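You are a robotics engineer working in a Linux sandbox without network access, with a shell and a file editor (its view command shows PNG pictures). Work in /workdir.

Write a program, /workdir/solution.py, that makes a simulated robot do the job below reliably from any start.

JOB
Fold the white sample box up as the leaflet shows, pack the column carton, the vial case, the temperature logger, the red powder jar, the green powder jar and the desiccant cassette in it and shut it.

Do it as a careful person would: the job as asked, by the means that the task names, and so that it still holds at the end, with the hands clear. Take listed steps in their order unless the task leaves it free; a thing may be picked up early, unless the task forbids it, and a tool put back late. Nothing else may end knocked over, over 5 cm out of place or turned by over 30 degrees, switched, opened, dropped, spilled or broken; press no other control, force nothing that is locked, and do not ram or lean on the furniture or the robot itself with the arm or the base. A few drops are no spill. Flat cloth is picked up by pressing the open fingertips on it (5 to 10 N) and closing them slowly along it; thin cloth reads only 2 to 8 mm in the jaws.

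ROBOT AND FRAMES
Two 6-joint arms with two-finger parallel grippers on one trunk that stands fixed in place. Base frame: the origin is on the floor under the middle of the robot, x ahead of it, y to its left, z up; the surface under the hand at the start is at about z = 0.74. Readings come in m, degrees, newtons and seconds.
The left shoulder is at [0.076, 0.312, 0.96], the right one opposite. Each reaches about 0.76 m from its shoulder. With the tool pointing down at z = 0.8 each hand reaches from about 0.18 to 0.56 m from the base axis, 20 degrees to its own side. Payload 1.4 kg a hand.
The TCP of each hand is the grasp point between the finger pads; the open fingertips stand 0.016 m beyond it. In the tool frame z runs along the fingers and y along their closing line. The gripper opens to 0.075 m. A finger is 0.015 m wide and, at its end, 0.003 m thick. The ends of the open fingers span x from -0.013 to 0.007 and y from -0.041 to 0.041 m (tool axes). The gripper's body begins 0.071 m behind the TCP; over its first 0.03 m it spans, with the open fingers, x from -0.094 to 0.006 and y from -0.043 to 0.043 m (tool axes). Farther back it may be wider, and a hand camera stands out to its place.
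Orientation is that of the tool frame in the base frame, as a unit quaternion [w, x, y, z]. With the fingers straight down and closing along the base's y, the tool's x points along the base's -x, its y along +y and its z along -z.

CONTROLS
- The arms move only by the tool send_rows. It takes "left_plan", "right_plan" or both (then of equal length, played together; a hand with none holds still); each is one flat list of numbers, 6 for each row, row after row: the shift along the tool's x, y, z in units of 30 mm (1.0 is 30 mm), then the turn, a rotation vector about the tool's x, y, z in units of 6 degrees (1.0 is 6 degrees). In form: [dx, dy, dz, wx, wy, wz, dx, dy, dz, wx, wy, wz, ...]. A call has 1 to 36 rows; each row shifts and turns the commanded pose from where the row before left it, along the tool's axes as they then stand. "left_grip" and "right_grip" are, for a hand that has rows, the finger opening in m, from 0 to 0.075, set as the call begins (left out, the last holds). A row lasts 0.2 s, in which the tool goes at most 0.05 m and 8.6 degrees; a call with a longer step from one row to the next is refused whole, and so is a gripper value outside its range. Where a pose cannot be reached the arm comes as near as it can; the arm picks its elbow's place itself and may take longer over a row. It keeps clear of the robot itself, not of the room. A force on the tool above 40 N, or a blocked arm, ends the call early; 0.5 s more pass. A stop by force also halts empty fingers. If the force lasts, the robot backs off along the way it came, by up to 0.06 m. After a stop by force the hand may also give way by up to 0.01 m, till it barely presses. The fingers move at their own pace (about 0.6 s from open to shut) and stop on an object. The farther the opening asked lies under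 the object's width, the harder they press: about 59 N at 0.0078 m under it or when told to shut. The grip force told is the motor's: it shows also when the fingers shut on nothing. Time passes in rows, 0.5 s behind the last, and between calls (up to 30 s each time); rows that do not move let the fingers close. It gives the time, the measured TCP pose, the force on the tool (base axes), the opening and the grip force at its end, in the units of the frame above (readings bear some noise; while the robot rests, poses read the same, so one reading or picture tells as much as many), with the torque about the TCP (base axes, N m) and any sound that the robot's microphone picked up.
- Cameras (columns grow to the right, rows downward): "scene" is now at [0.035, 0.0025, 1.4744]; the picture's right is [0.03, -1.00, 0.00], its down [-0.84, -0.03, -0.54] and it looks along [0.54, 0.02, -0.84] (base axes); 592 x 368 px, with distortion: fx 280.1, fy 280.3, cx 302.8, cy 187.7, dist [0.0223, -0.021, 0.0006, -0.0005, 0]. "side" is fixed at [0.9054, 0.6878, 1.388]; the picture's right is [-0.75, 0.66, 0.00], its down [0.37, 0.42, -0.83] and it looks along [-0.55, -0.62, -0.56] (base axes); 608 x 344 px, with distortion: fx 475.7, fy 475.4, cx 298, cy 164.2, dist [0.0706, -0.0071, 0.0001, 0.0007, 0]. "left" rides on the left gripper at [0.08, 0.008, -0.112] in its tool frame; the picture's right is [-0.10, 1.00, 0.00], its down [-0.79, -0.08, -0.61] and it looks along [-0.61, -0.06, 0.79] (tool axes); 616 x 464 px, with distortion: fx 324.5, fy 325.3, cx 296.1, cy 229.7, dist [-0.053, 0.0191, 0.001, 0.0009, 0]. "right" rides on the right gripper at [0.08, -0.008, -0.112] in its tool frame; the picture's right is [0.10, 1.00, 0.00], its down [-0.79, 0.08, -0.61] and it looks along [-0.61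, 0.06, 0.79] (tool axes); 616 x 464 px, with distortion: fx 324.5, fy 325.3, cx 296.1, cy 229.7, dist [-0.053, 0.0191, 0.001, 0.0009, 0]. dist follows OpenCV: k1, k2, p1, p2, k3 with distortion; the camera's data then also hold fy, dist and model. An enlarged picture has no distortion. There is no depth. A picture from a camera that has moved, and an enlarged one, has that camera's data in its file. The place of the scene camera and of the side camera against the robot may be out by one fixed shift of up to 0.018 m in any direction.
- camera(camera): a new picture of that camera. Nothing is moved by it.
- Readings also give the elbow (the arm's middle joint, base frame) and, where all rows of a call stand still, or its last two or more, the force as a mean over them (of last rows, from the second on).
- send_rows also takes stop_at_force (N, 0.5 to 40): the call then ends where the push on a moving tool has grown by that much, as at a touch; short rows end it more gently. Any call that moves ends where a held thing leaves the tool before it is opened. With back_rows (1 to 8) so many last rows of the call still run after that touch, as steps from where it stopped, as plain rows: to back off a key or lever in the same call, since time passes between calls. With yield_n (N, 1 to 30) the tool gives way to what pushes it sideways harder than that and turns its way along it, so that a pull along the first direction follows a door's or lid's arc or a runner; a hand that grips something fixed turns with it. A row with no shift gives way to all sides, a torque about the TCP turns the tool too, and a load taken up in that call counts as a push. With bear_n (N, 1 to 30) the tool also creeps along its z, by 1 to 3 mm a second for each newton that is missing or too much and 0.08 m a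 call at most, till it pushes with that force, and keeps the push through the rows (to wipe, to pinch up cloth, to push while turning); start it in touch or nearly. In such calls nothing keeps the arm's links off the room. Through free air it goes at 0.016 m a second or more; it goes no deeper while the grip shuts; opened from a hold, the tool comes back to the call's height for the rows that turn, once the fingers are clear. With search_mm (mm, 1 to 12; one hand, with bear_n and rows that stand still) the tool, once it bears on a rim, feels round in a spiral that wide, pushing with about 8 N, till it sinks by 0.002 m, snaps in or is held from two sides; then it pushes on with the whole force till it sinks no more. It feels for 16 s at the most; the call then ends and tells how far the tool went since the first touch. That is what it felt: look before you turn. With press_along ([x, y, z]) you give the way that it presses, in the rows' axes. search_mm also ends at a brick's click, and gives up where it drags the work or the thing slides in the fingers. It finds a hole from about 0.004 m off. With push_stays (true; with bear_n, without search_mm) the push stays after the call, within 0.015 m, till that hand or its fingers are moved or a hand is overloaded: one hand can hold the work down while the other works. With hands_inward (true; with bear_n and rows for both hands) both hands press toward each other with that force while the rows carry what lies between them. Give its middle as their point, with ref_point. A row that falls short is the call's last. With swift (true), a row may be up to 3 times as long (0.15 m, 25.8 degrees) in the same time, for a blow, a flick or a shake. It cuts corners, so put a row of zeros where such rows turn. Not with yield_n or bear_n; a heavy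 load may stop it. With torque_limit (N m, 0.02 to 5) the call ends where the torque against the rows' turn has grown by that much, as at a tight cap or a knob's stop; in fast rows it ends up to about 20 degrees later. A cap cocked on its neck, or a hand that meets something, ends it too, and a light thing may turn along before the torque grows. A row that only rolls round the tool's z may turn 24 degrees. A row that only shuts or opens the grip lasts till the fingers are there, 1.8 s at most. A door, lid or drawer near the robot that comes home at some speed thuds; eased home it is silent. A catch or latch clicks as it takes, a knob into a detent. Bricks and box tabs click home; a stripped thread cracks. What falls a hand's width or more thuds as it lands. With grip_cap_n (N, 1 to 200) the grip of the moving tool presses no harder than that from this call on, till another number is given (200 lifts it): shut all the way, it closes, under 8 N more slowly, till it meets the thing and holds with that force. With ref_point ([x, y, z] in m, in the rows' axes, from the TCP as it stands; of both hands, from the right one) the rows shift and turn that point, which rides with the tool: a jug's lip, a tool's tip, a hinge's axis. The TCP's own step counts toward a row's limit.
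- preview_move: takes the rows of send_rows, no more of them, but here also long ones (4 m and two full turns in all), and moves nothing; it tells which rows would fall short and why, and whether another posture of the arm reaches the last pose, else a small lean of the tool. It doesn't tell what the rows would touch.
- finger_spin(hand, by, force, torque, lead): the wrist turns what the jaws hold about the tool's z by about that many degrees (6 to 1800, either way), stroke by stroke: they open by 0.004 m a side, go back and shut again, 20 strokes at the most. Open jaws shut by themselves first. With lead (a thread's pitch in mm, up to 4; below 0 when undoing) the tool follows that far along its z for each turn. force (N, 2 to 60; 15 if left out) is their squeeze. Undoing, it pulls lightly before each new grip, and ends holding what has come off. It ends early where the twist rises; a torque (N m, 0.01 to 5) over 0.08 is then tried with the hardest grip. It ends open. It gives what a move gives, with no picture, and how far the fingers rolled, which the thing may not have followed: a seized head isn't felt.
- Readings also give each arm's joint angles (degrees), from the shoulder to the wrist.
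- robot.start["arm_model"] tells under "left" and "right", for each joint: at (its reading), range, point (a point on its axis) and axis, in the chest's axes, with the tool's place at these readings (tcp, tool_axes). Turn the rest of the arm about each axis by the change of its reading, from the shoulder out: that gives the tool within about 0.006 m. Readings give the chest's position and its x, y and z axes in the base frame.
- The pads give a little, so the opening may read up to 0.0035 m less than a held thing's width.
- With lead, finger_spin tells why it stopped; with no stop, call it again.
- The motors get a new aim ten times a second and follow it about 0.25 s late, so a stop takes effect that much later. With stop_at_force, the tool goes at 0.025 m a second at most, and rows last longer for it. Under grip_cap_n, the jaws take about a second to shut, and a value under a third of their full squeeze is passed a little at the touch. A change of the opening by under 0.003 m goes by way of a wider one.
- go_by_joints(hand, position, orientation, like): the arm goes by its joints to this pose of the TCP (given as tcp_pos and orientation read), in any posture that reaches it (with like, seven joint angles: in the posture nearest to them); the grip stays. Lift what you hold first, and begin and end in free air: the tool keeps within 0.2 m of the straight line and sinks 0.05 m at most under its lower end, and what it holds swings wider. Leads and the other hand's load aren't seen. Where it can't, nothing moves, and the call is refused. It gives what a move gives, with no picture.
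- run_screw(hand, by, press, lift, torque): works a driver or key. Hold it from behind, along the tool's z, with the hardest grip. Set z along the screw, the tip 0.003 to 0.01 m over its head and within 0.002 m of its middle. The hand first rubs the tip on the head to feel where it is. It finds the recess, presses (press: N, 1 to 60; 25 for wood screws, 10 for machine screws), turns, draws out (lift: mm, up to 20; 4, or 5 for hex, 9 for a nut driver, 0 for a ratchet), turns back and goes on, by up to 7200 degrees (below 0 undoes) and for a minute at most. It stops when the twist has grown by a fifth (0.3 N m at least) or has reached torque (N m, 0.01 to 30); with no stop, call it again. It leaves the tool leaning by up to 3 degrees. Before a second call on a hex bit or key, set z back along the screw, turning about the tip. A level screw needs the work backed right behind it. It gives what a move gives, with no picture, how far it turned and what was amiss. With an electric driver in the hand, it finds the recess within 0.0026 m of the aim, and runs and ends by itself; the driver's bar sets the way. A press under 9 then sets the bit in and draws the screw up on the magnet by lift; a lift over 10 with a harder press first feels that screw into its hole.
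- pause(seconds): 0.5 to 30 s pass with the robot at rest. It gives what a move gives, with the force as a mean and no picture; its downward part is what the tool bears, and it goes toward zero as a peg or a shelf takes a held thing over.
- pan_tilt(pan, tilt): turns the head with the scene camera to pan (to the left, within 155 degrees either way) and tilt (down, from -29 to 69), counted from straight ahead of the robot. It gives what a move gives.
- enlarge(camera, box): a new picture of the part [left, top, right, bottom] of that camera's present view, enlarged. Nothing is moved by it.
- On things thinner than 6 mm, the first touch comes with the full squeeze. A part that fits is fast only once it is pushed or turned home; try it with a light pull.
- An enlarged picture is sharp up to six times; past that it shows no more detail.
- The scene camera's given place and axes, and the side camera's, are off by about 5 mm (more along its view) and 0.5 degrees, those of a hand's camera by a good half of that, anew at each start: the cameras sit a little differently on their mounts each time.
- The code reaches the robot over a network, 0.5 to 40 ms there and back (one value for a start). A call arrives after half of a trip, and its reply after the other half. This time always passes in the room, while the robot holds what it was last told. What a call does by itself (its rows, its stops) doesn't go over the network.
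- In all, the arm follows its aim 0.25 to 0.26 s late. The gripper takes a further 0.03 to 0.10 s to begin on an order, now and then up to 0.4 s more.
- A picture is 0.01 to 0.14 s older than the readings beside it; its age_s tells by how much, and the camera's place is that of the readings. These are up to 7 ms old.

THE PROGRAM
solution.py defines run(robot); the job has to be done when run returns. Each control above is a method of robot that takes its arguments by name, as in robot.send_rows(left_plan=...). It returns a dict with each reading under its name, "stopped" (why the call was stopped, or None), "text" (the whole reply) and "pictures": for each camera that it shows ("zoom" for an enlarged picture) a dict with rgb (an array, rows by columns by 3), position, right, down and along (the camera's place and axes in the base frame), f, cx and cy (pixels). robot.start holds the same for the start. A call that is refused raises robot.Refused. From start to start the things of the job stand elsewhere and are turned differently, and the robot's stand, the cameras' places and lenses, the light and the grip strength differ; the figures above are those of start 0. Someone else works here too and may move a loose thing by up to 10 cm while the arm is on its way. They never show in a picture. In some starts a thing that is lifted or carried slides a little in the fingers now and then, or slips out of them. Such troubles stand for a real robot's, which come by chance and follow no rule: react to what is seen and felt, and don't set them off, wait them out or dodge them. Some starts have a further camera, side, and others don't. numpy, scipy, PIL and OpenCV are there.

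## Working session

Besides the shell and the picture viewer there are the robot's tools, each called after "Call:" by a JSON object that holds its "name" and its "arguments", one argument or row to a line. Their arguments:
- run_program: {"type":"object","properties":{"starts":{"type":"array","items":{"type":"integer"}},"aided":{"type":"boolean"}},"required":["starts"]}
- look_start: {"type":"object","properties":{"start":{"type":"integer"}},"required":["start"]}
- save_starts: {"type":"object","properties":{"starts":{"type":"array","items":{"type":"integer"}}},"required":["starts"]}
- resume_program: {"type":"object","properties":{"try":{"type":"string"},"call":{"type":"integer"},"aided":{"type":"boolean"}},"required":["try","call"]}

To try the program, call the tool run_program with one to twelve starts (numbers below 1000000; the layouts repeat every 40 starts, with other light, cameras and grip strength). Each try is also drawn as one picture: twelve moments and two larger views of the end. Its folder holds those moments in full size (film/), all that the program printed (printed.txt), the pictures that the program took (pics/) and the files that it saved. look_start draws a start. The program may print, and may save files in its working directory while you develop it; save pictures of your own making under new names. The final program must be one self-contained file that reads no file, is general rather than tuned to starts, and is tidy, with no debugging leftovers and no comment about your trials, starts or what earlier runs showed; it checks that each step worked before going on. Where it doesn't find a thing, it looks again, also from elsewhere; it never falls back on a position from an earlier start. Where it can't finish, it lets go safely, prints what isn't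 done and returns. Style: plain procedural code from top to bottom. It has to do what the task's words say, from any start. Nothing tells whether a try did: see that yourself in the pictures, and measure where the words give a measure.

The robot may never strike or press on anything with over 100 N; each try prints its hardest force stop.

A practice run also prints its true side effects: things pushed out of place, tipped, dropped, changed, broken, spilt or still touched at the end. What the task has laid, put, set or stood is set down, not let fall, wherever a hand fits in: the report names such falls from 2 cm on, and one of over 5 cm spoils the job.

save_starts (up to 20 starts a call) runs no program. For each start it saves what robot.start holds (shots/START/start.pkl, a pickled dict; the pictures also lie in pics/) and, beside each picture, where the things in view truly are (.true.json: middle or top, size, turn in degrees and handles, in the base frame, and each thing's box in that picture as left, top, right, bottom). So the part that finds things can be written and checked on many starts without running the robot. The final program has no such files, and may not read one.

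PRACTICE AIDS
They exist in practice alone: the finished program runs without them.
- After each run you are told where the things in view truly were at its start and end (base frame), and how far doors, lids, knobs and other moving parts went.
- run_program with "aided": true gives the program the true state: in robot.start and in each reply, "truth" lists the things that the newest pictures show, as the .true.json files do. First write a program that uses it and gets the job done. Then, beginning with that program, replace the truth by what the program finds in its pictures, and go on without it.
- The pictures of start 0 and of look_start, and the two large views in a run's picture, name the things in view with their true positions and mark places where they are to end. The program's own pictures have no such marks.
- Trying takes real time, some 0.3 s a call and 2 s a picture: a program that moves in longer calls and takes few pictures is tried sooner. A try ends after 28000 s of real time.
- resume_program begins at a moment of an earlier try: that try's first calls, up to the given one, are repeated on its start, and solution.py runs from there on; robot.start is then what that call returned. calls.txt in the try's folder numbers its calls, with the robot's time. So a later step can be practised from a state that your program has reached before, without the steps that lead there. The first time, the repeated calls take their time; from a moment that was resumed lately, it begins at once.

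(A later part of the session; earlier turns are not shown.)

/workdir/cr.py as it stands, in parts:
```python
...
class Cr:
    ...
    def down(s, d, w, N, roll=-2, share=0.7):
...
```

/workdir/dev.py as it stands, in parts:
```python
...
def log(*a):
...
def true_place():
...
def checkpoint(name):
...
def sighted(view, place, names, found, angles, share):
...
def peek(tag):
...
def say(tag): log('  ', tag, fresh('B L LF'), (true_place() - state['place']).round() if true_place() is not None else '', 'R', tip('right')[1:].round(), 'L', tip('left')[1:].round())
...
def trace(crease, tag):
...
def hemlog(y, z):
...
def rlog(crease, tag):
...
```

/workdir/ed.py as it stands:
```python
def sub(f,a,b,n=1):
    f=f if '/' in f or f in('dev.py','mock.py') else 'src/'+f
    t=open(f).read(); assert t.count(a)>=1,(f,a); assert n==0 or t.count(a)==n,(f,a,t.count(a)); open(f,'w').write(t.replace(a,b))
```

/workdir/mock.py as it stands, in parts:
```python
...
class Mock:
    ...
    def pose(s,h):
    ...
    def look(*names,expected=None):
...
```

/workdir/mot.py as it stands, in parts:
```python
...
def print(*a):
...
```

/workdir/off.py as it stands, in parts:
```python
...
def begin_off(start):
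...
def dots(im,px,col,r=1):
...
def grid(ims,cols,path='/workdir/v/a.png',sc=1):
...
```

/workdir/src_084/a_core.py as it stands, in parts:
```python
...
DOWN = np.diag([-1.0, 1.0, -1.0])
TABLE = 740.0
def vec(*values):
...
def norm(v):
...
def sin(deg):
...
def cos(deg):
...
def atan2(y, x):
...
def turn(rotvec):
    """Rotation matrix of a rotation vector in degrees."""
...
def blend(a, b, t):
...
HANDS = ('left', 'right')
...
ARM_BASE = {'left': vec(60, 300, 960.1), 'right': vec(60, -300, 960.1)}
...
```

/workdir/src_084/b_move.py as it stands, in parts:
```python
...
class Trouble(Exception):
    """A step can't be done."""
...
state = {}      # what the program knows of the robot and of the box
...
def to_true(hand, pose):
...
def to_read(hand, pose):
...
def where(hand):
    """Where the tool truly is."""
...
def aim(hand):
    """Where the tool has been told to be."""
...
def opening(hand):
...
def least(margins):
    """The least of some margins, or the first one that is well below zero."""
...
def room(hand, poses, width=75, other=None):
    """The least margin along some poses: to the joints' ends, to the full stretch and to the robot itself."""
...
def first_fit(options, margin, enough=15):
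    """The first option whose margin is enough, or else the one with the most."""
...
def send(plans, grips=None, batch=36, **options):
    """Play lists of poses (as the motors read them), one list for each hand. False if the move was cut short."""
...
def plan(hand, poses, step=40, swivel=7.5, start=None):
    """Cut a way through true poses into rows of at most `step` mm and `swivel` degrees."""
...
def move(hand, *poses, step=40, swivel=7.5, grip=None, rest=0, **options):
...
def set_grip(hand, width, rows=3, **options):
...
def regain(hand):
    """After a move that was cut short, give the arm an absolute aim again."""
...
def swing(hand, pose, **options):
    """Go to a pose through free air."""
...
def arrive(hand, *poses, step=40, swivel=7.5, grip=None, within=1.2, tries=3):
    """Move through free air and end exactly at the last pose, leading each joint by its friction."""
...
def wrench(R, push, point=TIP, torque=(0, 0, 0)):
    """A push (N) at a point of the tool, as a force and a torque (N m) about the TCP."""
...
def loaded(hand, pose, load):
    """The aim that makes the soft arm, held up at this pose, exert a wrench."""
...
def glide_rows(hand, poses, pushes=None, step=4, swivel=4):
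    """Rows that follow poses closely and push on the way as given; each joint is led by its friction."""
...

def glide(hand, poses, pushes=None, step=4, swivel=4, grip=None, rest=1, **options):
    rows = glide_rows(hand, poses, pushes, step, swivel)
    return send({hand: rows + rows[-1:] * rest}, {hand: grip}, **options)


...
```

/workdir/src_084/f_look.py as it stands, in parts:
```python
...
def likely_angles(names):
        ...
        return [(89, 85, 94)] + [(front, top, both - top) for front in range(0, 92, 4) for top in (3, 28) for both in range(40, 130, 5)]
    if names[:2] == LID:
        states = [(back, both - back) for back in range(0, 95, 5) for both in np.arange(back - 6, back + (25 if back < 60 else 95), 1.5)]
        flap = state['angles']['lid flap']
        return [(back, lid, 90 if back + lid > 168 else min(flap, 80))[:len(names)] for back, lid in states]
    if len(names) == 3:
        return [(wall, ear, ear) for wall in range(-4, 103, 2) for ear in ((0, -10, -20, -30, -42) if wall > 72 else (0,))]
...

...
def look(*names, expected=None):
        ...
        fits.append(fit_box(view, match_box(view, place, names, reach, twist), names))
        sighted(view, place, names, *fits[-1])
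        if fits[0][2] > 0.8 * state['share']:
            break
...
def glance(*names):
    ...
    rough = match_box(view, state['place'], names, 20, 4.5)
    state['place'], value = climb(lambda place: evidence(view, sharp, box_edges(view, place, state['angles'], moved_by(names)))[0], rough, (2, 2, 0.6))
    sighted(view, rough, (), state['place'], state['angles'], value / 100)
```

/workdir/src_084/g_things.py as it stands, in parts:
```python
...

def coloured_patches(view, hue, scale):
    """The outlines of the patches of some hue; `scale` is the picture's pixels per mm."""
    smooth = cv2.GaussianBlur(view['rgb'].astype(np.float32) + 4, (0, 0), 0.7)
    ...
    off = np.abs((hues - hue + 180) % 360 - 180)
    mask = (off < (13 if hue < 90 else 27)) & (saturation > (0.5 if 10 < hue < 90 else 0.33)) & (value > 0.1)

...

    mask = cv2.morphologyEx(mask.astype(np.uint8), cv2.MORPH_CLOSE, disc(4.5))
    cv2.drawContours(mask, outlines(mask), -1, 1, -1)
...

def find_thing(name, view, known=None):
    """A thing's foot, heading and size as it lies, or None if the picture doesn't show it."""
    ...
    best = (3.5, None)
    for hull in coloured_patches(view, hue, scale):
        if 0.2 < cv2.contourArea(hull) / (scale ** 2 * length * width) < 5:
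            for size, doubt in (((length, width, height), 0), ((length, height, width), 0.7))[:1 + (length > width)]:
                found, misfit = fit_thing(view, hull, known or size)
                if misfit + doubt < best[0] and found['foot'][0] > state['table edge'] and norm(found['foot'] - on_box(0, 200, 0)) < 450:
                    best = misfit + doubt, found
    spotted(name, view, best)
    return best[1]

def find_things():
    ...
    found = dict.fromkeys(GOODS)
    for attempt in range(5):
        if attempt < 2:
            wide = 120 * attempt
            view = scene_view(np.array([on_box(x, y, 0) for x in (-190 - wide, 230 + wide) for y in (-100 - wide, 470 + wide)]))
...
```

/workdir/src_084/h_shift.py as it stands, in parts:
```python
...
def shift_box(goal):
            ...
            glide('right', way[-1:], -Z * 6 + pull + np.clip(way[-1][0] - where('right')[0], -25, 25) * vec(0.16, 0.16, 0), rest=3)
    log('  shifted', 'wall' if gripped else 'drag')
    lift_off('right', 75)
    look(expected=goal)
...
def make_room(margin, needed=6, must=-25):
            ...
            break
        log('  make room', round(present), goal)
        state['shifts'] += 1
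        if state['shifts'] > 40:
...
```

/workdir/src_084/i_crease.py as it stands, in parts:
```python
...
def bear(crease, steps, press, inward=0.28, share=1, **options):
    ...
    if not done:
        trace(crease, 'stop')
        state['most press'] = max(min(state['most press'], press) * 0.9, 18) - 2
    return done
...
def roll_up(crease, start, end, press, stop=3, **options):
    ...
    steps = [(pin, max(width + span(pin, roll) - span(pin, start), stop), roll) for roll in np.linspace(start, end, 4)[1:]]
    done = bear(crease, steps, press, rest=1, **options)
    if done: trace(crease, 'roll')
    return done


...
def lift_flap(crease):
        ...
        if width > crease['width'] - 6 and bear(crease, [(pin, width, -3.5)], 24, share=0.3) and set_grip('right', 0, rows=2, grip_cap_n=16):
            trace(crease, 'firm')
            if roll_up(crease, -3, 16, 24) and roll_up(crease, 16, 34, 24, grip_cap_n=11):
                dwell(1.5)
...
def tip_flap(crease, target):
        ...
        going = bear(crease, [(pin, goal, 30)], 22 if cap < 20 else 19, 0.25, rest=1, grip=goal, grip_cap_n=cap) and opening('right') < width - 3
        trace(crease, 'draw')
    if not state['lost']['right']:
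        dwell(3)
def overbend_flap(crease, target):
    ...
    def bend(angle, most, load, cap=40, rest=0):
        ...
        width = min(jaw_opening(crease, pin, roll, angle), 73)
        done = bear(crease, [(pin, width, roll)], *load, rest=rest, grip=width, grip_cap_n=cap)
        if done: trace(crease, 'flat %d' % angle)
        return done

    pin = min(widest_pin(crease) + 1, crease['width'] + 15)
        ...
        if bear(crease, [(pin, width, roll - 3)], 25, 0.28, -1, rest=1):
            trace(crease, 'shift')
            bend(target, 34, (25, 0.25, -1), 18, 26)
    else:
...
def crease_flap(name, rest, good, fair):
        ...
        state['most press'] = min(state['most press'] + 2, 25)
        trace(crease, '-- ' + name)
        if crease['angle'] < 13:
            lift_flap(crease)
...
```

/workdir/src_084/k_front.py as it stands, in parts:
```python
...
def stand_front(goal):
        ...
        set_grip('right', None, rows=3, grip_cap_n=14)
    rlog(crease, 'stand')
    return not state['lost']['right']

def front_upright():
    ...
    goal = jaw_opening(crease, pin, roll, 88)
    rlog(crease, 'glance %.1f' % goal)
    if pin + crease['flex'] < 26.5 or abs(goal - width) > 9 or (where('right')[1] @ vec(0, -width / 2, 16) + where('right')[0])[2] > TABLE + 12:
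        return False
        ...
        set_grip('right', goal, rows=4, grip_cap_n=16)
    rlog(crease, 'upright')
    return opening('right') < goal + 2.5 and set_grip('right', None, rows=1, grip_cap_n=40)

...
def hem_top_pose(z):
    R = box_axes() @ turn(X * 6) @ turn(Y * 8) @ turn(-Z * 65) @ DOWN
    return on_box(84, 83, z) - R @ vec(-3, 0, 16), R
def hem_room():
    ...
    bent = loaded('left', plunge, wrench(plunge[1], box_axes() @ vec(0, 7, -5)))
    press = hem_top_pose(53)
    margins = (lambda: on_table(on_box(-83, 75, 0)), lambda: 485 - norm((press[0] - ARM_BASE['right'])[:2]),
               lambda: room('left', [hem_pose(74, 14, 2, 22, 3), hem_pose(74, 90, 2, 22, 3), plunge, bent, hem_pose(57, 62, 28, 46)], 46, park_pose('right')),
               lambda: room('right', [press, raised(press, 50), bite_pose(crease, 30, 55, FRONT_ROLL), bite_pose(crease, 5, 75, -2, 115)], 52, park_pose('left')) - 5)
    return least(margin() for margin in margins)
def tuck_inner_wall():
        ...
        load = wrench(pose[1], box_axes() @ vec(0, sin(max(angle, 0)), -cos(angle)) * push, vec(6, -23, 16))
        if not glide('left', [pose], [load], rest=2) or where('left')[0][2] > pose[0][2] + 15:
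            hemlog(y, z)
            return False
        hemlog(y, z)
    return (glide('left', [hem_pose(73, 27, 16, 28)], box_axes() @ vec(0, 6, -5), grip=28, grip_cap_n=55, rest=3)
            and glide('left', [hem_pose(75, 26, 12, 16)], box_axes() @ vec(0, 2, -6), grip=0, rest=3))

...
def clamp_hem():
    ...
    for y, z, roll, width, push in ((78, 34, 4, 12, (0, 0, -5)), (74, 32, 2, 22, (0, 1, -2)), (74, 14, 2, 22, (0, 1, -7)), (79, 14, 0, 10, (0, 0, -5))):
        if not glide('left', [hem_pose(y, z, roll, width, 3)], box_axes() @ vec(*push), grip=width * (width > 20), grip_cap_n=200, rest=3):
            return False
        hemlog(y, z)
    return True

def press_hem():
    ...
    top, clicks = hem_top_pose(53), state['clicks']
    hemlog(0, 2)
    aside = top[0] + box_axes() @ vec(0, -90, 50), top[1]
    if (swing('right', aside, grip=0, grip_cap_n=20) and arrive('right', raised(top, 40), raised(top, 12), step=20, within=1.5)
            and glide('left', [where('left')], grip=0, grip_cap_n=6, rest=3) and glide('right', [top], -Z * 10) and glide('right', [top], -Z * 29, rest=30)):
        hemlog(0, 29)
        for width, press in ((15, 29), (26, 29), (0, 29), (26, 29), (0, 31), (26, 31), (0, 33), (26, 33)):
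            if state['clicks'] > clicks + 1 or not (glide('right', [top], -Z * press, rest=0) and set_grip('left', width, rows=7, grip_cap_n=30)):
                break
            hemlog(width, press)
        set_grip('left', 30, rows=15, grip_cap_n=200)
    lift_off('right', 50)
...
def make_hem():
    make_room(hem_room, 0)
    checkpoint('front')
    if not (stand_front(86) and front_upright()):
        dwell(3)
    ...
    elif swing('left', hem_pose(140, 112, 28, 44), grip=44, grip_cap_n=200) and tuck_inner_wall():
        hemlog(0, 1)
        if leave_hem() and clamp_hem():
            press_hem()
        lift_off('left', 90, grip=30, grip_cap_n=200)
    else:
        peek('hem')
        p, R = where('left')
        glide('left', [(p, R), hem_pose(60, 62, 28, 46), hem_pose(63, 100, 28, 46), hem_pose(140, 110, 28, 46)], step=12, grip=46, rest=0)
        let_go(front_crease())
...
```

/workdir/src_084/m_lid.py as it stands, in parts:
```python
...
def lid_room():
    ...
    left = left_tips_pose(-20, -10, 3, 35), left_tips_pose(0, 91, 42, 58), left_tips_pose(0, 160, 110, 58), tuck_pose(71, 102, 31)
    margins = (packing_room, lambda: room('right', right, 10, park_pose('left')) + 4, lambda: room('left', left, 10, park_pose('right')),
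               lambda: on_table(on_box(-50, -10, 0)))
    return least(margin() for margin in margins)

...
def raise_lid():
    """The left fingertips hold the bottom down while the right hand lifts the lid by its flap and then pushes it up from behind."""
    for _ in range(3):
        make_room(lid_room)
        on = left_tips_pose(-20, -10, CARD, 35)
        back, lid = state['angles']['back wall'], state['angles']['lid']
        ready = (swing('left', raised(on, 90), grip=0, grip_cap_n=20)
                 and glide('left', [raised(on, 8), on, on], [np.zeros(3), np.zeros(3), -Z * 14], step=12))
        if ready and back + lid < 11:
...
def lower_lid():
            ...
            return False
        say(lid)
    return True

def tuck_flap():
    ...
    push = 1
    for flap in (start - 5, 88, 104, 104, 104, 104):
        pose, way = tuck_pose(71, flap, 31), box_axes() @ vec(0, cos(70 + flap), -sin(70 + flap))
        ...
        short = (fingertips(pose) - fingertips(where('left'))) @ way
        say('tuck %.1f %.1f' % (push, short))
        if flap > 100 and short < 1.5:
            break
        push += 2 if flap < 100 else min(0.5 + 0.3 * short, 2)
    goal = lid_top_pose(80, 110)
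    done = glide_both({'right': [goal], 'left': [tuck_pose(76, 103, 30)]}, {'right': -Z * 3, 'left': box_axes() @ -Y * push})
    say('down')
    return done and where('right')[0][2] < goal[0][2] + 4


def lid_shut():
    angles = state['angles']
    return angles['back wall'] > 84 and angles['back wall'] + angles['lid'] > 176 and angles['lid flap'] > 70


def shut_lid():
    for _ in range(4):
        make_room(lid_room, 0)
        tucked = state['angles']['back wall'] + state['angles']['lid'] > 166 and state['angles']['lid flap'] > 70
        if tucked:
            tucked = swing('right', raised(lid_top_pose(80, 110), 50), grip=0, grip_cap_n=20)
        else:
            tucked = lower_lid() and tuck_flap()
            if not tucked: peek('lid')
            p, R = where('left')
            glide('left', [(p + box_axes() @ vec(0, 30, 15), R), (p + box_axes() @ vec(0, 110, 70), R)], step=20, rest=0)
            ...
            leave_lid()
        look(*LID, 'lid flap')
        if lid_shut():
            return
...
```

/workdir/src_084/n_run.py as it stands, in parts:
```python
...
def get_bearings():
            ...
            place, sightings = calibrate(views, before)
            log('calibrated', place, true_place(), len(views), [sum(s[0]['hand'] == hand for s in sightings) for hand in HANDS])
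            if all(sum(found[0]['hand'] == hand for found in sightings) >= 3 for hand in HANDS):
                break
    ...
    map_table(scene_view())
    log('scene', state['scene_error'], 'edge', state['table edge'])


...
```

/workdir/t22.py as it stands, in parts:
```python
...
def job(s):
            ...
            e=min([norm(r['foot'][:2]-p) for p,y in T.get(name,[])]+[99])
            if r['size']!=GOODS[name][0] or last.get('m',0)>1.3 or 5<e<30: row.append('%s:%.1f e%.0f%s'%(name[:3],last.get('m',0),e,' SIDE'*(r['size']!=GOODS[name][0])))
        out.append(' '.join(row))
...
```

```bash
cd /workdir; cp -r src src_084b; cat > ed1.py <<'E'
from ed import sub
# ---- moving
sub('b_move.py','''def glide(hand, poses, pushes=None, step=4, swivel=4, grip=None, rest=1, **options):
    rows = glide_rows(hand, poses, pushes, step, swivel)
    return send({hand: rows + rows[-1:] * rest}, {hand: grip}, **options)
''','''def glide(hand, poses, pushes=None, step=4, swivel=4, grip=None, rest=1, trail=np.inf, **options):
    """Follow poses with a push. At the end the aim eases back to within `trail` mm of where the tool began."""
    rows = glide_rows(hand, poses, pushes, step, swivel)
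    rows += rows[-1:] * rest
    now, last = where(hand), to_true(hand, rows[-1])
    if norm(last[0] - now[0]) > trail:
        rows += plan(hand, [blend(now, last, trail / norm(last[0] - now[0]))], 30, start=last)
    return send({hand: rows}, {hand: grip}, **options)


def firmest(hand, pose, press):
    """As much of a downward press as a call may end with, for the soft arm must not trail its aim by too much."""
    give = norm(loaded(hand, pose, wrench(pose[1], -Z * press))[0] - pose[0]) / press
    return min(press, 48 / max(give - 3.3, 0.1))
''')
# ---- hem
sub('k_front.py','''    rlog(crease, 'stand')
''','')
sub('k_front.py','''    rlog(crease, 'glance %.1f' % goal)
''','')
sub('k_front.py','''    rlog(crease, 'upright')
''','')
sub('k_front.py','''turn(X * 6) @ turn(Y * 8) @ turn(-Z * 65)''','''turn(X * 8) @ turn(Y * 9) @ turn(-Z * 68)''')
sub('k_front.py','''    press = hem_top_pose(53)
''','''    press, clamp = hem_top_pose(53), hem_pose(76, 14, 0, 10, 6)
''')
sub('k_front.py','''[hem_pose(74, 14, 2, 22, 3), hem_pose(74, 90, 2, 22, 3), plunge, bent, hem_pose(57, 62, 28, 46)], 46, park_pose('right')),
''','''[clamp, raised(clamp, 75), plunge, bent, hem_pose(57, 62, 28, 46)], 46, park_pose('right')),
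               lambda: room('right', [loaded('right', press, wrench(press[1], -Z * 29))], 0, to_read('left', clamp)) - 5,
''')
sub('k_front.py','''        if not glide('left', [pose], [load], rest=2) or where('left')[0][2] > pose[0][2] + 15:
            hemlog(y, z)
            return False
        hemlog(y, z)
    return (glide('left', [hem_pose(73, 27, 16, 28)], box_axes() @ vec(0, 6, -5), grip=28, grip_cap_n=55, rest=3)
            and glide('left', [hem_pose(75, 26, 12, 16)], box_axes() @ vec(0, 2, -6), grip=0, rest=3))''','''        if not glide('left', [pose], [load], rest=2, trail=72) or where('left')[0][2] - pose[0][2] > max(15, 54 - z):
            return False
    return (glide('left', [hem_pose(73, 27, 16, 28)], box_axes() @ vec(0, 6, -5), grip=28, grip_cap_n=55, rest=3, trail=76)
            and glide('left', [hem_pose(75, 26, 12, 16)], box_axes() @ vec(0, 2, -6), grip=0, rest=3, trail=72))''')
sub('k_front.py','''[hem_pose(y, z, roll, width, 3)], box_axes() @ vec(*push), grip=width * (width > 20), grip_cap_n=200, rest=3):
            return False
        hemlog(y, z)
''','''[hem_pose(y, z, roll, width, 6)], box_axes() @ vec(*push), grip=width * (width > 20), grip_cap_n=200, rest=3):
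            return False
''')
sub('k_front.py','''    hemlog(0, 2)
''','')
sub('k_front.py','''        hemlog(0, 29)
''','')
sub('k_front.py','''            hemlog(width, press)
''','')
sub('k_front.py','''    checkpoint('front')
''','')
sub('k_front.py','''        hemlog(0, 1)
        if leave_hem() and clamp_hem():
            press_hem()
        lift_off('left', 90, grip=30, grip_cap_n=200)
    else:
        peek('hem')
''','''        if leave_hem() and clamp_hem():
            press_hem()
        # A hem that isn't locked springs apart and would cling to half-open fingers.
        glide('left', [raised(where('left'), 12)], grip=72, grip_cap_n=200, rest=4)
        lift_off('left', 85)
    else:
''')
# ---- other dev calls
sub('i_crease.py','''        trace(crease, 'stop')
''','')
sub('i_crease.py','''    done = bear(crease, steps, press, rest=1, **options)
    if done: trace(crease, 'roll')
    return done
''','''    return bear(crease, steps, press, rest=1, **options)
''')
sub('i_crease.py','''            trace(crease, 'firm')
''','')
sub('i_crease.py','''        trace(crease, 'draw')
''','')
sub('i_crease.py','''        done = bear(crease, [(pin, width, roll)], *load, rest=rest, grip=width, grip_cap_n=cap)
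        if done: trace(crease, 'flat %d' % angle)
        return done
''','''        return bear(crease, [(pin, width, roll)], *load, rest=rest, grip=width, grip_cap_n=cap)
''')
sub('i_crease.py','''            trace(crease, 'shift')
''','')
sub('i_crease.py','''        trace(crease, '-- ' + name)
''','')
sub('h_shift.py','''    log('  shifted', 'wall' if gripped else 'drag')
''','')
sub('h_shift.py','''        log('  make room', round(present), goal)
''','')
sub('f_look.py','''        sighted(view, place, names, *fits[-1])
''','')
sub('f_look.py','''    state['place'], value = climb(lambda place: evidence(view, sharp, box_edges(view, place, state['angles'], moved_by(names)))[0], rough, (2, 2, 0.6))
    sighted(view, rough, (), state['place'], state['angles'], value / 100)
''','''    state['place'], _ = climb(lambda place: evidence(view, sharp, box_edges(view, place, state['angles'], moved_by(names)))[0], rough, (2, 2, 0.6))
''')
sub('n_run.py','''            log('calibrated', place, true_place(), len(views), [sum(s[0]['hand'] == hand for s in sightings) for hand in HANDS])
''','')
sub('n_run.py','''    log('scene', state['scene_error'], 'edge', state['table edge'])
''','')
# ---- lid look
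sub('f_look.py','''    if names[:2] == LID:
        states = [(back, both - back) for back in range(0, 95, 5) for both in np.arange(back - 6, back + (25 if back < 60 else 95), 1.5)]
        flap = state['angles']['lid flap']
        return [(back, lid, 90 if back + lid > 168 else min(flap, 80))[:len(names)] for back, lid in states]
''','''    if names == LID:
        most = 25 if state['angles']['back wall'] < 28 else 72
        return [(back, lid) for back in range(0, 86, 5) for lid in np.arange(-6, most, 1.5)]
    if names[:2] == LID:
        flap = min(state['angles']['lid flap'], 80)
        return [(back, lid, 90 if back + lid > 168 else flap) for back in range(45, 95, 5) for lid in np.arange(40, 97, 1.5)]
''')
# ---- things
sub('g_things.py','''def coloured_patches(view, hue, scale):
    """The outlines of the patches of some hue; `scale` is the picture's pixels per mm."""''','''def coloured_patches(view, hue, scale, strict, gap):
    """The outlines of the patches of some hue, bridging lettering of up to `gap` mm; `scale` is the picture's pixels per mm."""''')
sub('g_things.py','''(saturation > (0.5 if 10 < hue < 90 else 0.33))''','''(saturation > (0.5 if 10 < hue < 90 else 0.33) * strict)''')
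sub('g_things.py','''cv2.MORPH_CLOSE, disc(4.5))''','''cv2.MORPH_CLOSE, disc(gap))''')
sub('g_things.py','''def find_thing(name, view, known=None):''','''def find_thing(name, view):''')
sub('g_things.py','''    for hull in coloured_patches(view, hue, scale):
        if 0.2 < cv2.contourArea(hull) / (scale ** 2 * length * width) < 5:
            for size, doubt in (((length, width, height), 0), ((length, height, width), 0.7))[:1 + (length > width)]:
                found, misfit = fit_thing(view, hull, known or size)
                if misfit + doubt < best[0] and found['foot'][0] > state['table edge'] and norm(found['foot'] - on_box(0, 200, 0)) < 450:
                    best = misfit + doubt, found
    spotted(name, view, best)
    return best[1]''','''    for strict, gap in ((1, 4.5), (0.8, 9), (0.6, 9)):
        for hull in coloured_patches(view, hue, scale, strict, gap):
            if 0.2 < cv2.contourArea(hull) / (scale ** 2 * length * width) < 5:
                for size, doubt in (((length, width, height), 0), ((length, height, width), 1))[:1 + (length > width)]:
                    found, misfit = fit_thing(view, hull, size)
                    if misfit + doubt < best[0] and found['foot'][0] > state['table edge'] and norm(found['foot'] - on_box(0, 200, 0)) < 450:
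                        best = misfit + doubt, dict(found, misfit=misfit)
        if best[0] < 0.6:
            break
    return best[1]''')
E
python3 ed1.py; sed -i "s/^def spotted.*//; s/last.get('m',0)/r['misfit']/g; s/Pool(6)/Pool(2)/" t22.py; OMP_NUM_THREADS=1 python3 t22.py
```

```text
0 (5s)  |  |  |  |  | 
2 (4s)  |  |  |  |  |  | H col:1.6 e2 | H via:2.0 e6
4 (4s)  |  |  |  |  | 
10 (4s)  |  |  | col:0.4 e5 | col:0.4 e5 |  | H col:2.3 e6 | H via:1.7 e6
12 (4s)  |  |  |  |  | 
13 (5s)  |  |  |  |  |  |  | H col:2.6 e5 | H via:2.1 e10
14 (4s)  |  |  |  |  | 
15 (7s) col:0.6 e5 |  |  |  | via:2.2 e2 tem:0.9 e7 | via:2.2 e2 tem:0.9 e7 | via:2.2 e2 tem:1.0 e7 | H via:2.2 e5
16 (4s)  |  |  |  |  |  | H col:2.0 e2 | H via:1.9 e3
18 (4s)  |  |  |  |  |  | H col:2.4 e6
19 (4s)  |  |  |  |  | 
```

```bash
cd /workdir; cat > t21.py <<'E'
from off import *
import sys
begin_off(17)
ims=[]
for f in sys.argv[1:]:
    L=pickle.load(open(f,'rb')); v=L['view']; name=L['name']; state['place']=L['place']; state['table edge']=100
    t=[x for x in L['truth'] if x['name']==name][0]
    (length, width, height), _, hue = GOODS[name]
    scale = v['f'][0] * max(-v['pose'][1][2, 2], 0.6) / (v['pose'][0][2] - TABLE - height)
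    im=v['rgb'].copy()
    T=dict(foot=vec(t['centre'][0],t['centre'][1],t['foot_top_z'][0])*1000,heading=t['yaw'],size=(length,width,height))
    for (st,gap),col in zip(((1.3,4.5),(1,4.5),(0.6,9)),((255,255,0),(0,255,0),(0,255,255))):
      for h in coloured_patches(v,hue,scale,st,gap):
        if cv2.contourArea(h)<0.2*scale**2*length*width: continue
        cv2.polylines(im,[h.astype(np.int32)],True,col)
        r=fit_thing(v,h,T['size']); print(f[-12:],st,(r[0]['foot']-T['foot']).round(),round(r[1],1))
    dots(im,project(v,thing_corners(T)),(255,0,0),3); ims.append(im)
grid(ims,3,sc=0.8)
E
python3 t21.py runs/084_start13/looks/t0690via.pkl runs/084_start13/looks/t0672col.pkl runs/084_start10/looks/t*via.pkl runs/084_start18/looks/t*col.pkl runs/084_start2/looks/t*via.pkl
```

```text
t0690via.pkl 1.3 [-0.  2. -1.] 0.3
t0690via.pkl 1 [ 1.  5. -1.] 2.2
t0690via.pkl 0.6 [ 3. 10. -1.] 2.1
t0672col.pkl 1.3 [-2. -4. -1.] 2.6
t0672col.pkl 1 [-2. -5. -1.] 2.6
t0672col.pkl 0.6 [-2. -5. -1.] 2.8
t0537via.pkl 1 [-1. -5. -1.] 2.6
t0537via.pkl 0.6 [ 1. -2. -1.] 0.4
t0555via.pkl 1 [-1. -4. -1.] 2.8
t0555via.pkl 0.6 [ 1. -3. -1.] 0.4
t0557via.pkl 1.3 [ 0. -0. -1.] 0.3
t0557via.pkl 1 [ 1.  3. -1.] 2.1
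t0557via.pkl 0.6 [ 1.  6. -1.] 1.7
t0578col.pkl 1.3 [-2. -6. -1.] 2.3
t0578col.pkl 1 [-2. -6. -1.] 2.5
t0578col.pkl 0.6 [-3. -6. -1.] 2.5
t0502via.pkl 1.3 [-1.  4. -1.] 0.2
t0502via.pkl 1 [-0.  6. -1.] 2.0
t0502via.pkl 0.6 [ 1. 10. -1.] 3.4
```

View /workdir/v/a.png

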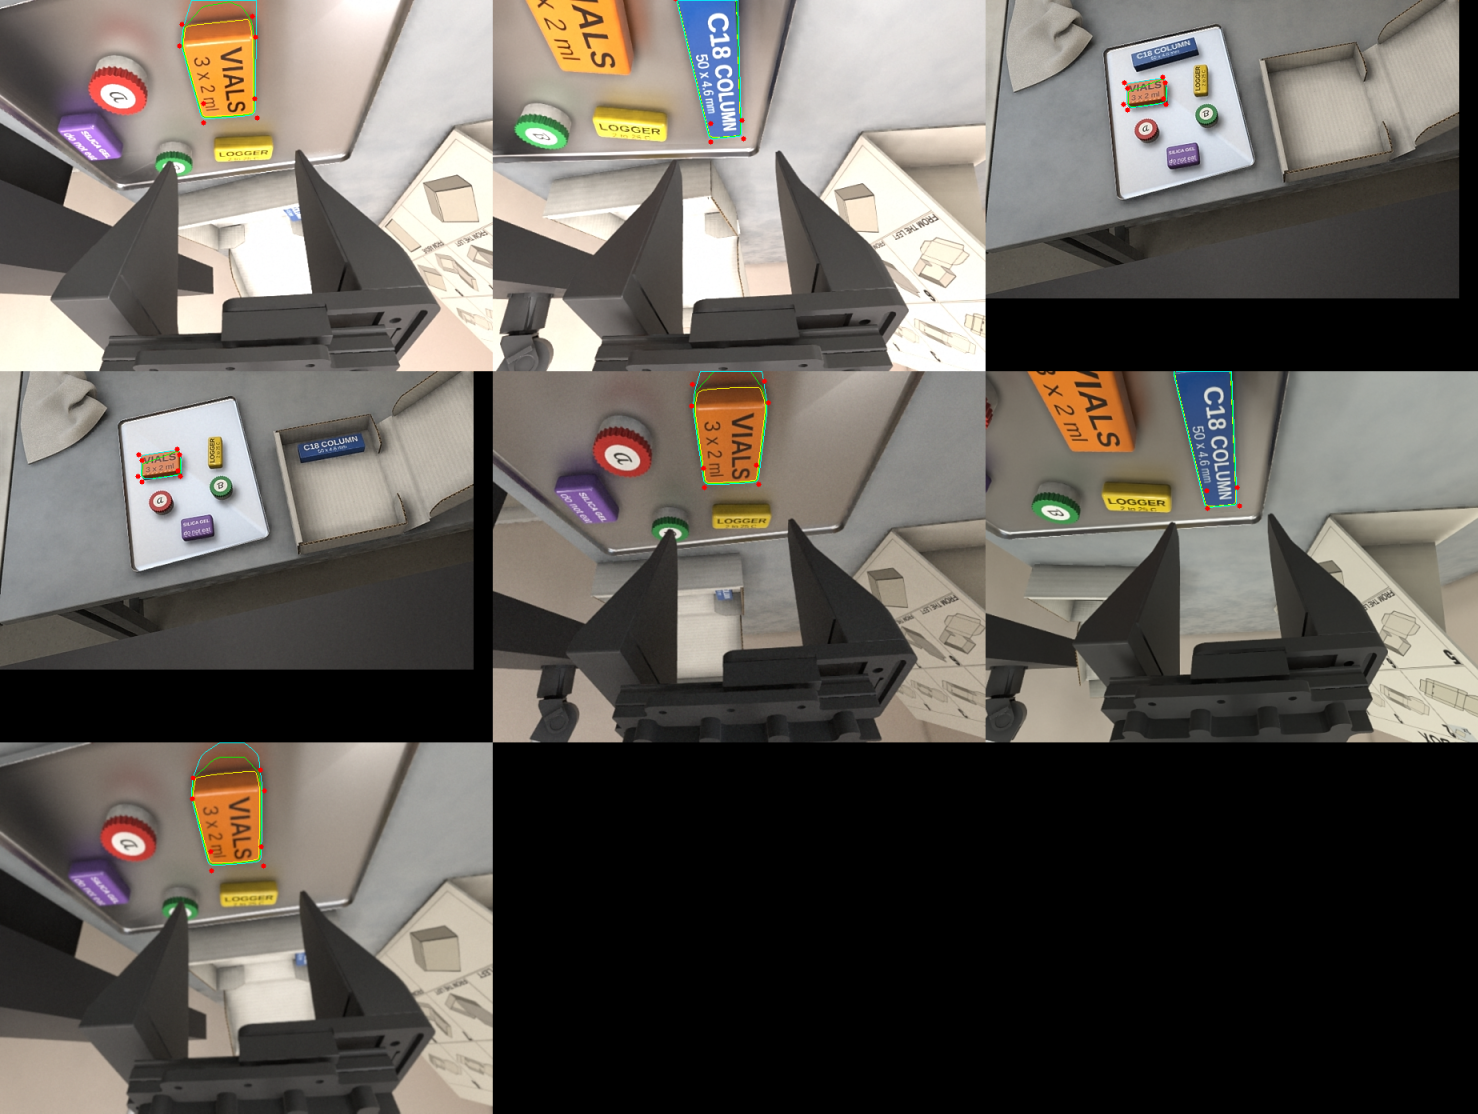

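```bash
cd /workdir; cat > src/l_pack.py <<'E'


# ---------------------------------------------------------------- packing

PAD = vec(-3, 0, 8)


def grasp_pose(foot, heading, lean, roll, back, width):
    """The tool at a thing that stands on `foot`. `heading` is the way that the fingers' sloping edge faces, `back` the offset from the middle."""
    R = turn(Z * heading) @ turn(X * roll) @ turn(-Y * lean) @ DOWN
    low = 2 + 10 * sin(lean) + 8 * cos(lean) + abs(sin(roll)) * (width / 2 + 3)
    return foot - turn(Z * heading) @ X * back + Z * low - R @ PAD, R


def way_in(spot, width, lean, back):
    """The poses from over the front wall down to a spot of the bottom, and the arm's margin along them."""
    def way(roll):
        put = grasp_pose(on_box(*spot, CARD), state['place'][2] - 90, lean, roll, back, width)
        return (put[0] + box_axes() @ vec(0, max(-spot[1], 0), 68), put[1]), raised(put, 28), put

    def margin(poses):
        return room('left', poses, 60, park_pose('right'))

    poses = first_fit((way(roll) for roll in (0, 6, 12)[:2 + (spot[0] > -30)]), margin, 12)
    return poses, margin(poses)


def packing_room():
    return least(way_in(spot, width, 26, 0.2 * (length - width))[1] for (length, width, _), spot, _ in GOODS.values())


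def choose_grasp(found, spot):
    """A grasp (heading, lean, roll, offset) that leaves the arm room at the thing and at its spot in the box."""
    (length, width, _), foot = found['size'], found['foot']
    radial = atan2(*(foot - ARM_BASE['left'])[1::-1])
    headings = [found['heading'] + 180 * k for k in range(-2, 3)] if length > width else [-90, -60, -120, -30, 0, 30]
    headings = [heading for heading in headings if abs(heading - radial) < 112]
    inside = {(lean, back * (length - width)): way_in(spot, width, lean, back * (length - width))[1] for back in (0, 0.2) for lean in (18, 26, 8)}
    grasps = [(heading, lean, roll * np.sign(radial - heading), back)
              for roll in (0, 6, 12, 18)[:3 + (width < 30)] for lean, back in inside for heading in headings]

    def margin(grasp):
        pose = grasp_pose(foot, *grasp, width + 20)
        return min(room('left', [pose, raised(pose, 45)], width + 25), inside[grasp[1], grasp[3]], 12) - 0.15 * abs(grasp[2])

    return first_fit(grasps, margin, 10)


def holding(found):
    return abs(opening('left') - found['size'][1] - 1) < 7


def pick_up(name, found, spot, unseen):
    """Take a thing in the left hand; with `unseen`, also if that hand's camera doesn't show it. Gives the grasp, or None if it isn't held."""
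    for _ in range(3):
        heading, lean, roll, back = grasp = choose_grasp(found, spot)
        length, width, _ = found['size']
        above = raised(grasp_pose(found['foot'], heading, lean, roll, back + 15 + length / 4, width + 20), 70)
        if not swing('left', above, grip=width + 24, grip_cap_n=200, rest=2):
            return None
        seen = find_thing(name, hand_view('left'))
        if seen is None and not unseen:
            return None
        seen = seen or found
        turned = (seen['heading'] - found['heading'] + 90) % 180 - 90 if length > width else 0
        along, across, _ = turn(-Z * heading) @ (seen['foot'] - found['foot'])
        if abs(along) < 14 and abs(across) < 8 and abs(turned) < 10 and seen['size'] == found['size']:
            break
        found.update(seen)
    else:
        return None
    pose = grasp_pose(found['foot'] + turn(Z * heading) @ vec(along / 4, across / 2, 0), heading + turned / 2, lean, roll, back, width + 20)
    if arrive('left', raised(pose, 28), pose, step=15, within=1.5, tries=2) and set_grip('left', 0, rows=5, grip_cap_n=25) and holding(found):
        if glide('left', [raised(pose, 28)], step=10, rest=0) and holding(found):
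            return grasp
    lift_off('left', 60, grip=width + 24, grip_cap_n=200)
    return None


def carry_in(found, spot, grasp):
    """Carry the held thing low to the box and set it down on its spot."""
    width = found['size'][1]
    (over, near, put), _ = way_in(spot, width, grasp[1], grasp[3])
    if (move('left', raised(aim('left'), 42), step=25) and swing('left', over) and holding(found)
            and arrive('left', near, step=15, within=2, tries=1) and holding(found)):
        arrive('left', raised(put, -0.5), step=7, within=3, tries=1)
        set_grip('left', width + 9, rows=2, grip_cap_n=200)
        glide('left', [raised(put, 2), near, raised(over, 8)], step=20, rest=0)
    else:
        if holding(found):
            set_down()
        lift_off('left', max(TABLE + 95 - where('left')[0][2], 10))


def set_down():
    """Lower whatever the left hand holds until it rests, and open the fingers."""
    regain('left')
    move('left', raised(aim('left'), TABLE + 20 - aim('left')[0][2]), step=8, stop_at_force=6)
    set_grip('left', opening('left') + 12, grip_cap_n=200)


def footprint(found):
    """The least and the greatest x and y of a thing, along the box's axes."""
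    corners = ((thing_corners(found) - on_box(0, 0, 0)) @ box_axes())[:, :2]
    return corners.min(0), corners.max(0)


def free_spot(name, things):
    """A thing's own spot on the bottom or, if another thing is in the way there, the nearest free one."""
    length, width, _ = things[name]['size']
    own, half = vec(*GOODS[name][1]), vec(width / 2 + 6, length / 2)
    taken = [footprint(found) for other, found in things.items() if other != name]
    spots = [vec(x, y) for x in np.arange(width / 2 - 78, 82 - width / 2, 4) for y in np.arange(length / 2 - 76, 64 - length / 2, 4)]
    return first_fit([own] + sorted(spots, key=lambda spot: norm(spot - own)),
                     lambda spot: min(max(*(low - spot - half), *(spot - half - high)) for low, high in taken), 1)


def packed(found, spot, slack):
    """Whether a thing lies in the box, within `slack` mm of a spot and clear of where the wings and the flap come down."""
    low, high = footprint(found)
    return norm((low + high) / 2 - spot) < slack and np.all(low > (-93, -88)) and np.all(high < (93, 71))


def pack():
    tries, spots = dict.fromkeys(GOODS, 0), {name: vec(*GOODS[name][1]) for name in GOODS}
    while True:
        look()
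        things = find_things()
        name = next((name for name in GOODS if not packed(things[name], spots[name], 12 + 4 * tries[name] ** 3)), None)
        if name is None:
            return
        tries[name] += 1
        if tries[name] > 7:
            raise Trouble('the %s could not be packed' % name)
        spots[name] = free_spot(name, things)
        grasp = pick_up(name, things[name], spots[name], tries[name] > 2)
        if grasp is not None:
            carry_in(things[name], spots[name], grasp)
E
cat > ed2.py <<'E'
from ed import sub
sub('g_things.py','((1, 4.5), (0.8, 9), (0.6, 9))','((1, 4.5), (1.3, 4.5), (0.8, 9), (0.6, 9))')
sub('m_lid.py','''    margins = (packing_room, lambda: room('right', right, 10, park_pose('left')) + 4, lambda: room('left', left, 10, park_pose('right')),
               lambda: on_table(on_box(-50, -10, 0)))
''','''    margins = (lambda: on_table(on_box(-50, -10, 0)), lambda: room('left', left, 10, park_pose('right')),
               lambda: room('right', right, 10, park_pose('left')) + 4, packing_room, lambda: 4 * (firmest('left', left[0], 14) - 9.5))
''')
sub('m_lid.py','''    for _ in range(3):
        make_room(lid_room)
''','''    for attempt in range(5):
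        make_room(lid_room)
''')
sub('m_lid.py','''[np.zeros(3), np.zeros(3), -Z * 14], step=12))''','''[np.zeros(3), np.zeros(3), -Z * firmest('left', on, 14) * 0.9 ** attempt], step=12))''')
sub('m_lid.py','''        say(lid)
''','')
sub('m_lid.py','''    for flap in (start - 5, 88, 104, 104, 104, 104):''','''    for flap in (start - 5, 90, 108, 108, 108):''')
sub('m_lid.py','''        say('tuck %.1f %.1f' % (push, short))
''','')
sub('m_lid.py','''    goal = lid_top_pose(80, 110)
    done = glide_both({'right': [goal], 'left': [tuck_pose(76, 103, 30)]}, {'right': -Z * 3, 'left': box_axes() @ -Y * push})
    say('down')
    return done and where('right')[0][2] < goal[0][2] + 4
''','''    goal = lid_top_pose(80, 110)
    for flap, press in ((106, 3), (112, 3), (118, 5)):
        if not glide_both({'right': [goal], 'left': [tuck_pose(76, flap, 30)]}, {'right': -Z * press, 'left': box_axes() @ -Y * push}):
            break
        if where('right')[0][2] < goal[0][2] + 4:
            return True
        push += 1
    return False
''')
sub('m_lid.py','''def lid_shut():
    angles = state['angles']
    return angles['back wall'] > 84 and angles['back wall'] + angles['lid'] > 176 and angles['lid flap'] > 70
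''','''def lid_shut():
    """Look at the lid, which is open if anything in the box shows."""
    park(*HANDS)
    view = box_view(state['place'], 60)
    if any(found and norm(found['foot'] - on_box(0, 0, 0)) < 130 for found in (find_thing(name, view) for name in GOODS)):
        look(*LID)
        return False
    look(*LID, 'lid flap')
    angles = state['angles']
    return angles['back wall'] > 82 and angles['back wall'] + angles['lid'] > 175.5 and angles['lid flap'] > 70
''')
sub('m_lid.py','''            if not tucked: peek('lid')
''','')
sub('m_lid.py','''        look(*LID, 'lid flap')
        if lid_shut():''','''        if lid_shut():''')
E
python3 ed2.py; grep -n "log(\|trace(\|say(\|peek(\|checkpoint\|spotted\|sighted\|true_\|wrist_force" src/*.py; cat mock.py; cat t16.py
```

```text
src/d_blank.py:40:    flat = cv2.GaussianBlur(np.log(np.maximum(flat, 70)), (0, 0), 1.2)
src/d_blank.py:178:    slope = np.stack(np.gradient(cv2.GaussianBlur(np.log(view['gray'] + 10), (0, 0), 3))[::-1], -1)
src/f_look.py:77:    levels = cv2.GaussianBlur(np.log(view['rgb'] @ vec(0.1, 0.4, 0.5) + 25).astype(np.float32), (0, 0), blur)
src/f_look.py:78:    blue = cv2.GaussianBlur(np.log(view['rgb'][..., 2] + np.float32(12)), (0, 0), 0.7)
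src/f_table.py:34:    levels = np.log(flat + 5)
exec(open('off.py').read())
import sys,time,collections
def log(*a):
    if '-v' in sys.argv: print(*a)
trace=rlog=hemlog=say=checkpoint=peek=sighted=spotted=lambda *a: None
wrist_force=true_place=lambda *a: 0
class Mock:
    class Refused(Exception): pass
    def __init__(s,start): s.start=start; s.r=dict(start); s.t=0; s.calls=0
    def pose(s,h):
        w,x,y,z=s.r[h+'_orientation']; return np.array(s.r[h+'_tcp_pos'])*1000,Rotation.from_quat([x,y,z,w]).as_matrix()
    def put(s,h,p,R): s.r[h+'_tcp_pos']=list(p/1000); s.r[h+'_orientation']=list(np.roll(Rotation.from_matrix(R).as_quat(),1))
    def send_rows(s,**k):
        n=0; s.calls+=1
        for h in HANDS:
            if h+'_plan' in k:
                rows=np.reshape(k[h+'_plan'],(-1,6)); n=len(rows); assert 1<=n<=36,n
                p,R=s.cmd.get(h) or s.pose(h)
                for r in rows:
                    assert norm(r[:3])*30<=50 and norm(r[3:])*6<=8.6,(r,h)
                    p=p+R@r[:3]*30; R=R@turn(r[3:]*6)
                    m=inverse(h,(p,R))[1]
                    if m<0: s.bad[(s.stage,h,sys._getframe(3).f_code.co_name,sys._getframe(2).f_code.co_name)].append(round(m))
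                s.cmd[h]=p,R
                # the arm stays where the load holds it
                tp=to_true(h,(p,R)); q=inverse(h,tp)[0]; g=q.copy()
                for _ in range(25): g=g+0.5*(q-inverse(h,loaded(h,forward(h,g),state['push'][h]))[0])
                pose=forward(h,g); tq=np.radians(q-g)*JOINT_STIFFNESS
                s.put(h,*to_read(h,forward(h,g+JOINT_GIVE*tq*0.93)))
                if h+'_grip' in k:
                    assert 0<=k[h+'_grip']<=0.075
                    s.r[h+'_opening']=max(k[h+'_grip'],s.floor(h)/1000)
            else: assert h+'_grip' not in k
        s.t+=n*0.2+0.5; s.r.update(stopped=None,text=''); return dict(s.r)
    def floor(s,h):
        names=[f.function for f in __import__('inspect').stack(0)]
        return 52 if 'lift_flap' in names else s.held if h=='left' and 'pack' in names else 2.2
    def go_by_joints(s,**k): return dict(s.r)
def mock(st,edge):
    global look,glance,find_things,find_thing,hand_view,shift_box
    begin_off(st); r=Mock(state['robot'].start); r.cmd={}; r.bad=collections.defaultdict(list); r.stage=0; begin(r); park(*HANDS)
    T={t['name']:t for ff in glob.glob(f'shots/{st}/pics/*.true.json') for t in (lambda d:d if isinstance(d,list) else d.get('things',d))(json.load(open(ff)))}
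    b=T['white sample box']; pl=state['place']=vec(b['centre'][0]*1e3,b['centre'][1]*1e3,b['yaw']%360-180); A=state['angles']={n:0 for n in PANELS}
    P=map_points(); ty=T['vial case']['centre'][1]*1e3-42
    other=(P[...,1]>ty-112)|((P[...,0]>edge+(345 if edge<200 else 395))&(P[...,1]>pl[1]-200))
    state['free']=cv2.distanceTransform(1-other.astype(np.uint8),cv2.DIST_L2,3)*4; state['table edge']=edge; state['shifts']=0; state['right end']=pl[1]-520
    things={n:dict(foot=vec(T[n]['centre'][0]*1e3,T[n]['centre'][1]*1e3,743),heading=T[n]['yaw'],size=GOODS[n][0]) for n in GOODS}
    def look(*names,expected=None):
        park(*HANDS)
        if expected is not None: state['place']=expected+0.; log('   moved to',expected)
        if not names: return
        n=names[0]; a=A[n]
        if names==HEM:
            if a<40: A[n]=44
            else: A.update(zip(HEM,(89,85,94)))
        elif names[:2]==LID: A.update(zip(names,(42,10) if len(names)==2 else (90,90,90)))
        elif n.endswith(' ear'): A[n]=85
        elif n in ('inner wall','lid flap'): A[n]=15 if a<13 else 30 if a<20 else 66
        else: A[n]=15 if a<13 else 28 if a<20 else 70 if a<45 else 90
    glance=lambda *a: None
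    find_things=lambda: things
    def find_thing(name,view,known): r.held=known[1]; f=things[name]; things[name]=dict(f,foot=on_box(*GOODS[name][1],3),heading=state['place'][2]+90); return f
    hand_view=lambda h: None
    r.held=0
    for i,(name,step) in list(enumerate(STEPS))[1:]:
        r.stage=i+1; t0,c0=r.t,time.time(); step(); print(st,name,'sim %.0f cpu %.0f'%(r.t-t0,time.time()-c0),state['place'].round(),state['shifts'])
    for k,v in r.bad.items(): print('   beyond',k,min(v),len(v))
for st,edge in eval(sys.argv[1]): mock(st,edge)
from off import *
import sys
begin_off(17)
for h in HANDS:
    p,R=park_pose(h); q=Rotation.from_matrix(R).as_quat(); state['reply'][h+'_tcp_pos']=p/1000; state['reply'][h+'_orientation']=np.roll(q,1); state['command'][h]=p,R
for st in sys.argv[1:]:
    out=[]
    for f in sorted(glob.glob(f'runs/083_start{st}/looks/0*.pkl')):
        L=pickle.load(open(f,'rb')); names=L['names']
        if not names or names[0]!='far wall' or L['angles']['far wall']>62: continue
        state['angles']={**L['before'],'far front ear':0,'far back ear':0}; state['place']=L['place']
        pl,A,sh=fit_box(L['view'],match_box(L['view'],L['place'],names[:1],32,6),names[:1])
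        T={x['name'][17:]:x['now'] for x in L['truth'] if 'now' in x}
        out.append('%.0f>%.0f%s'%(L['angles']['far wall'],A['far wall'],'(%.0f)'%T['left side'] if 'left side' in T else ''))
    print(st,' '.join(out))
```

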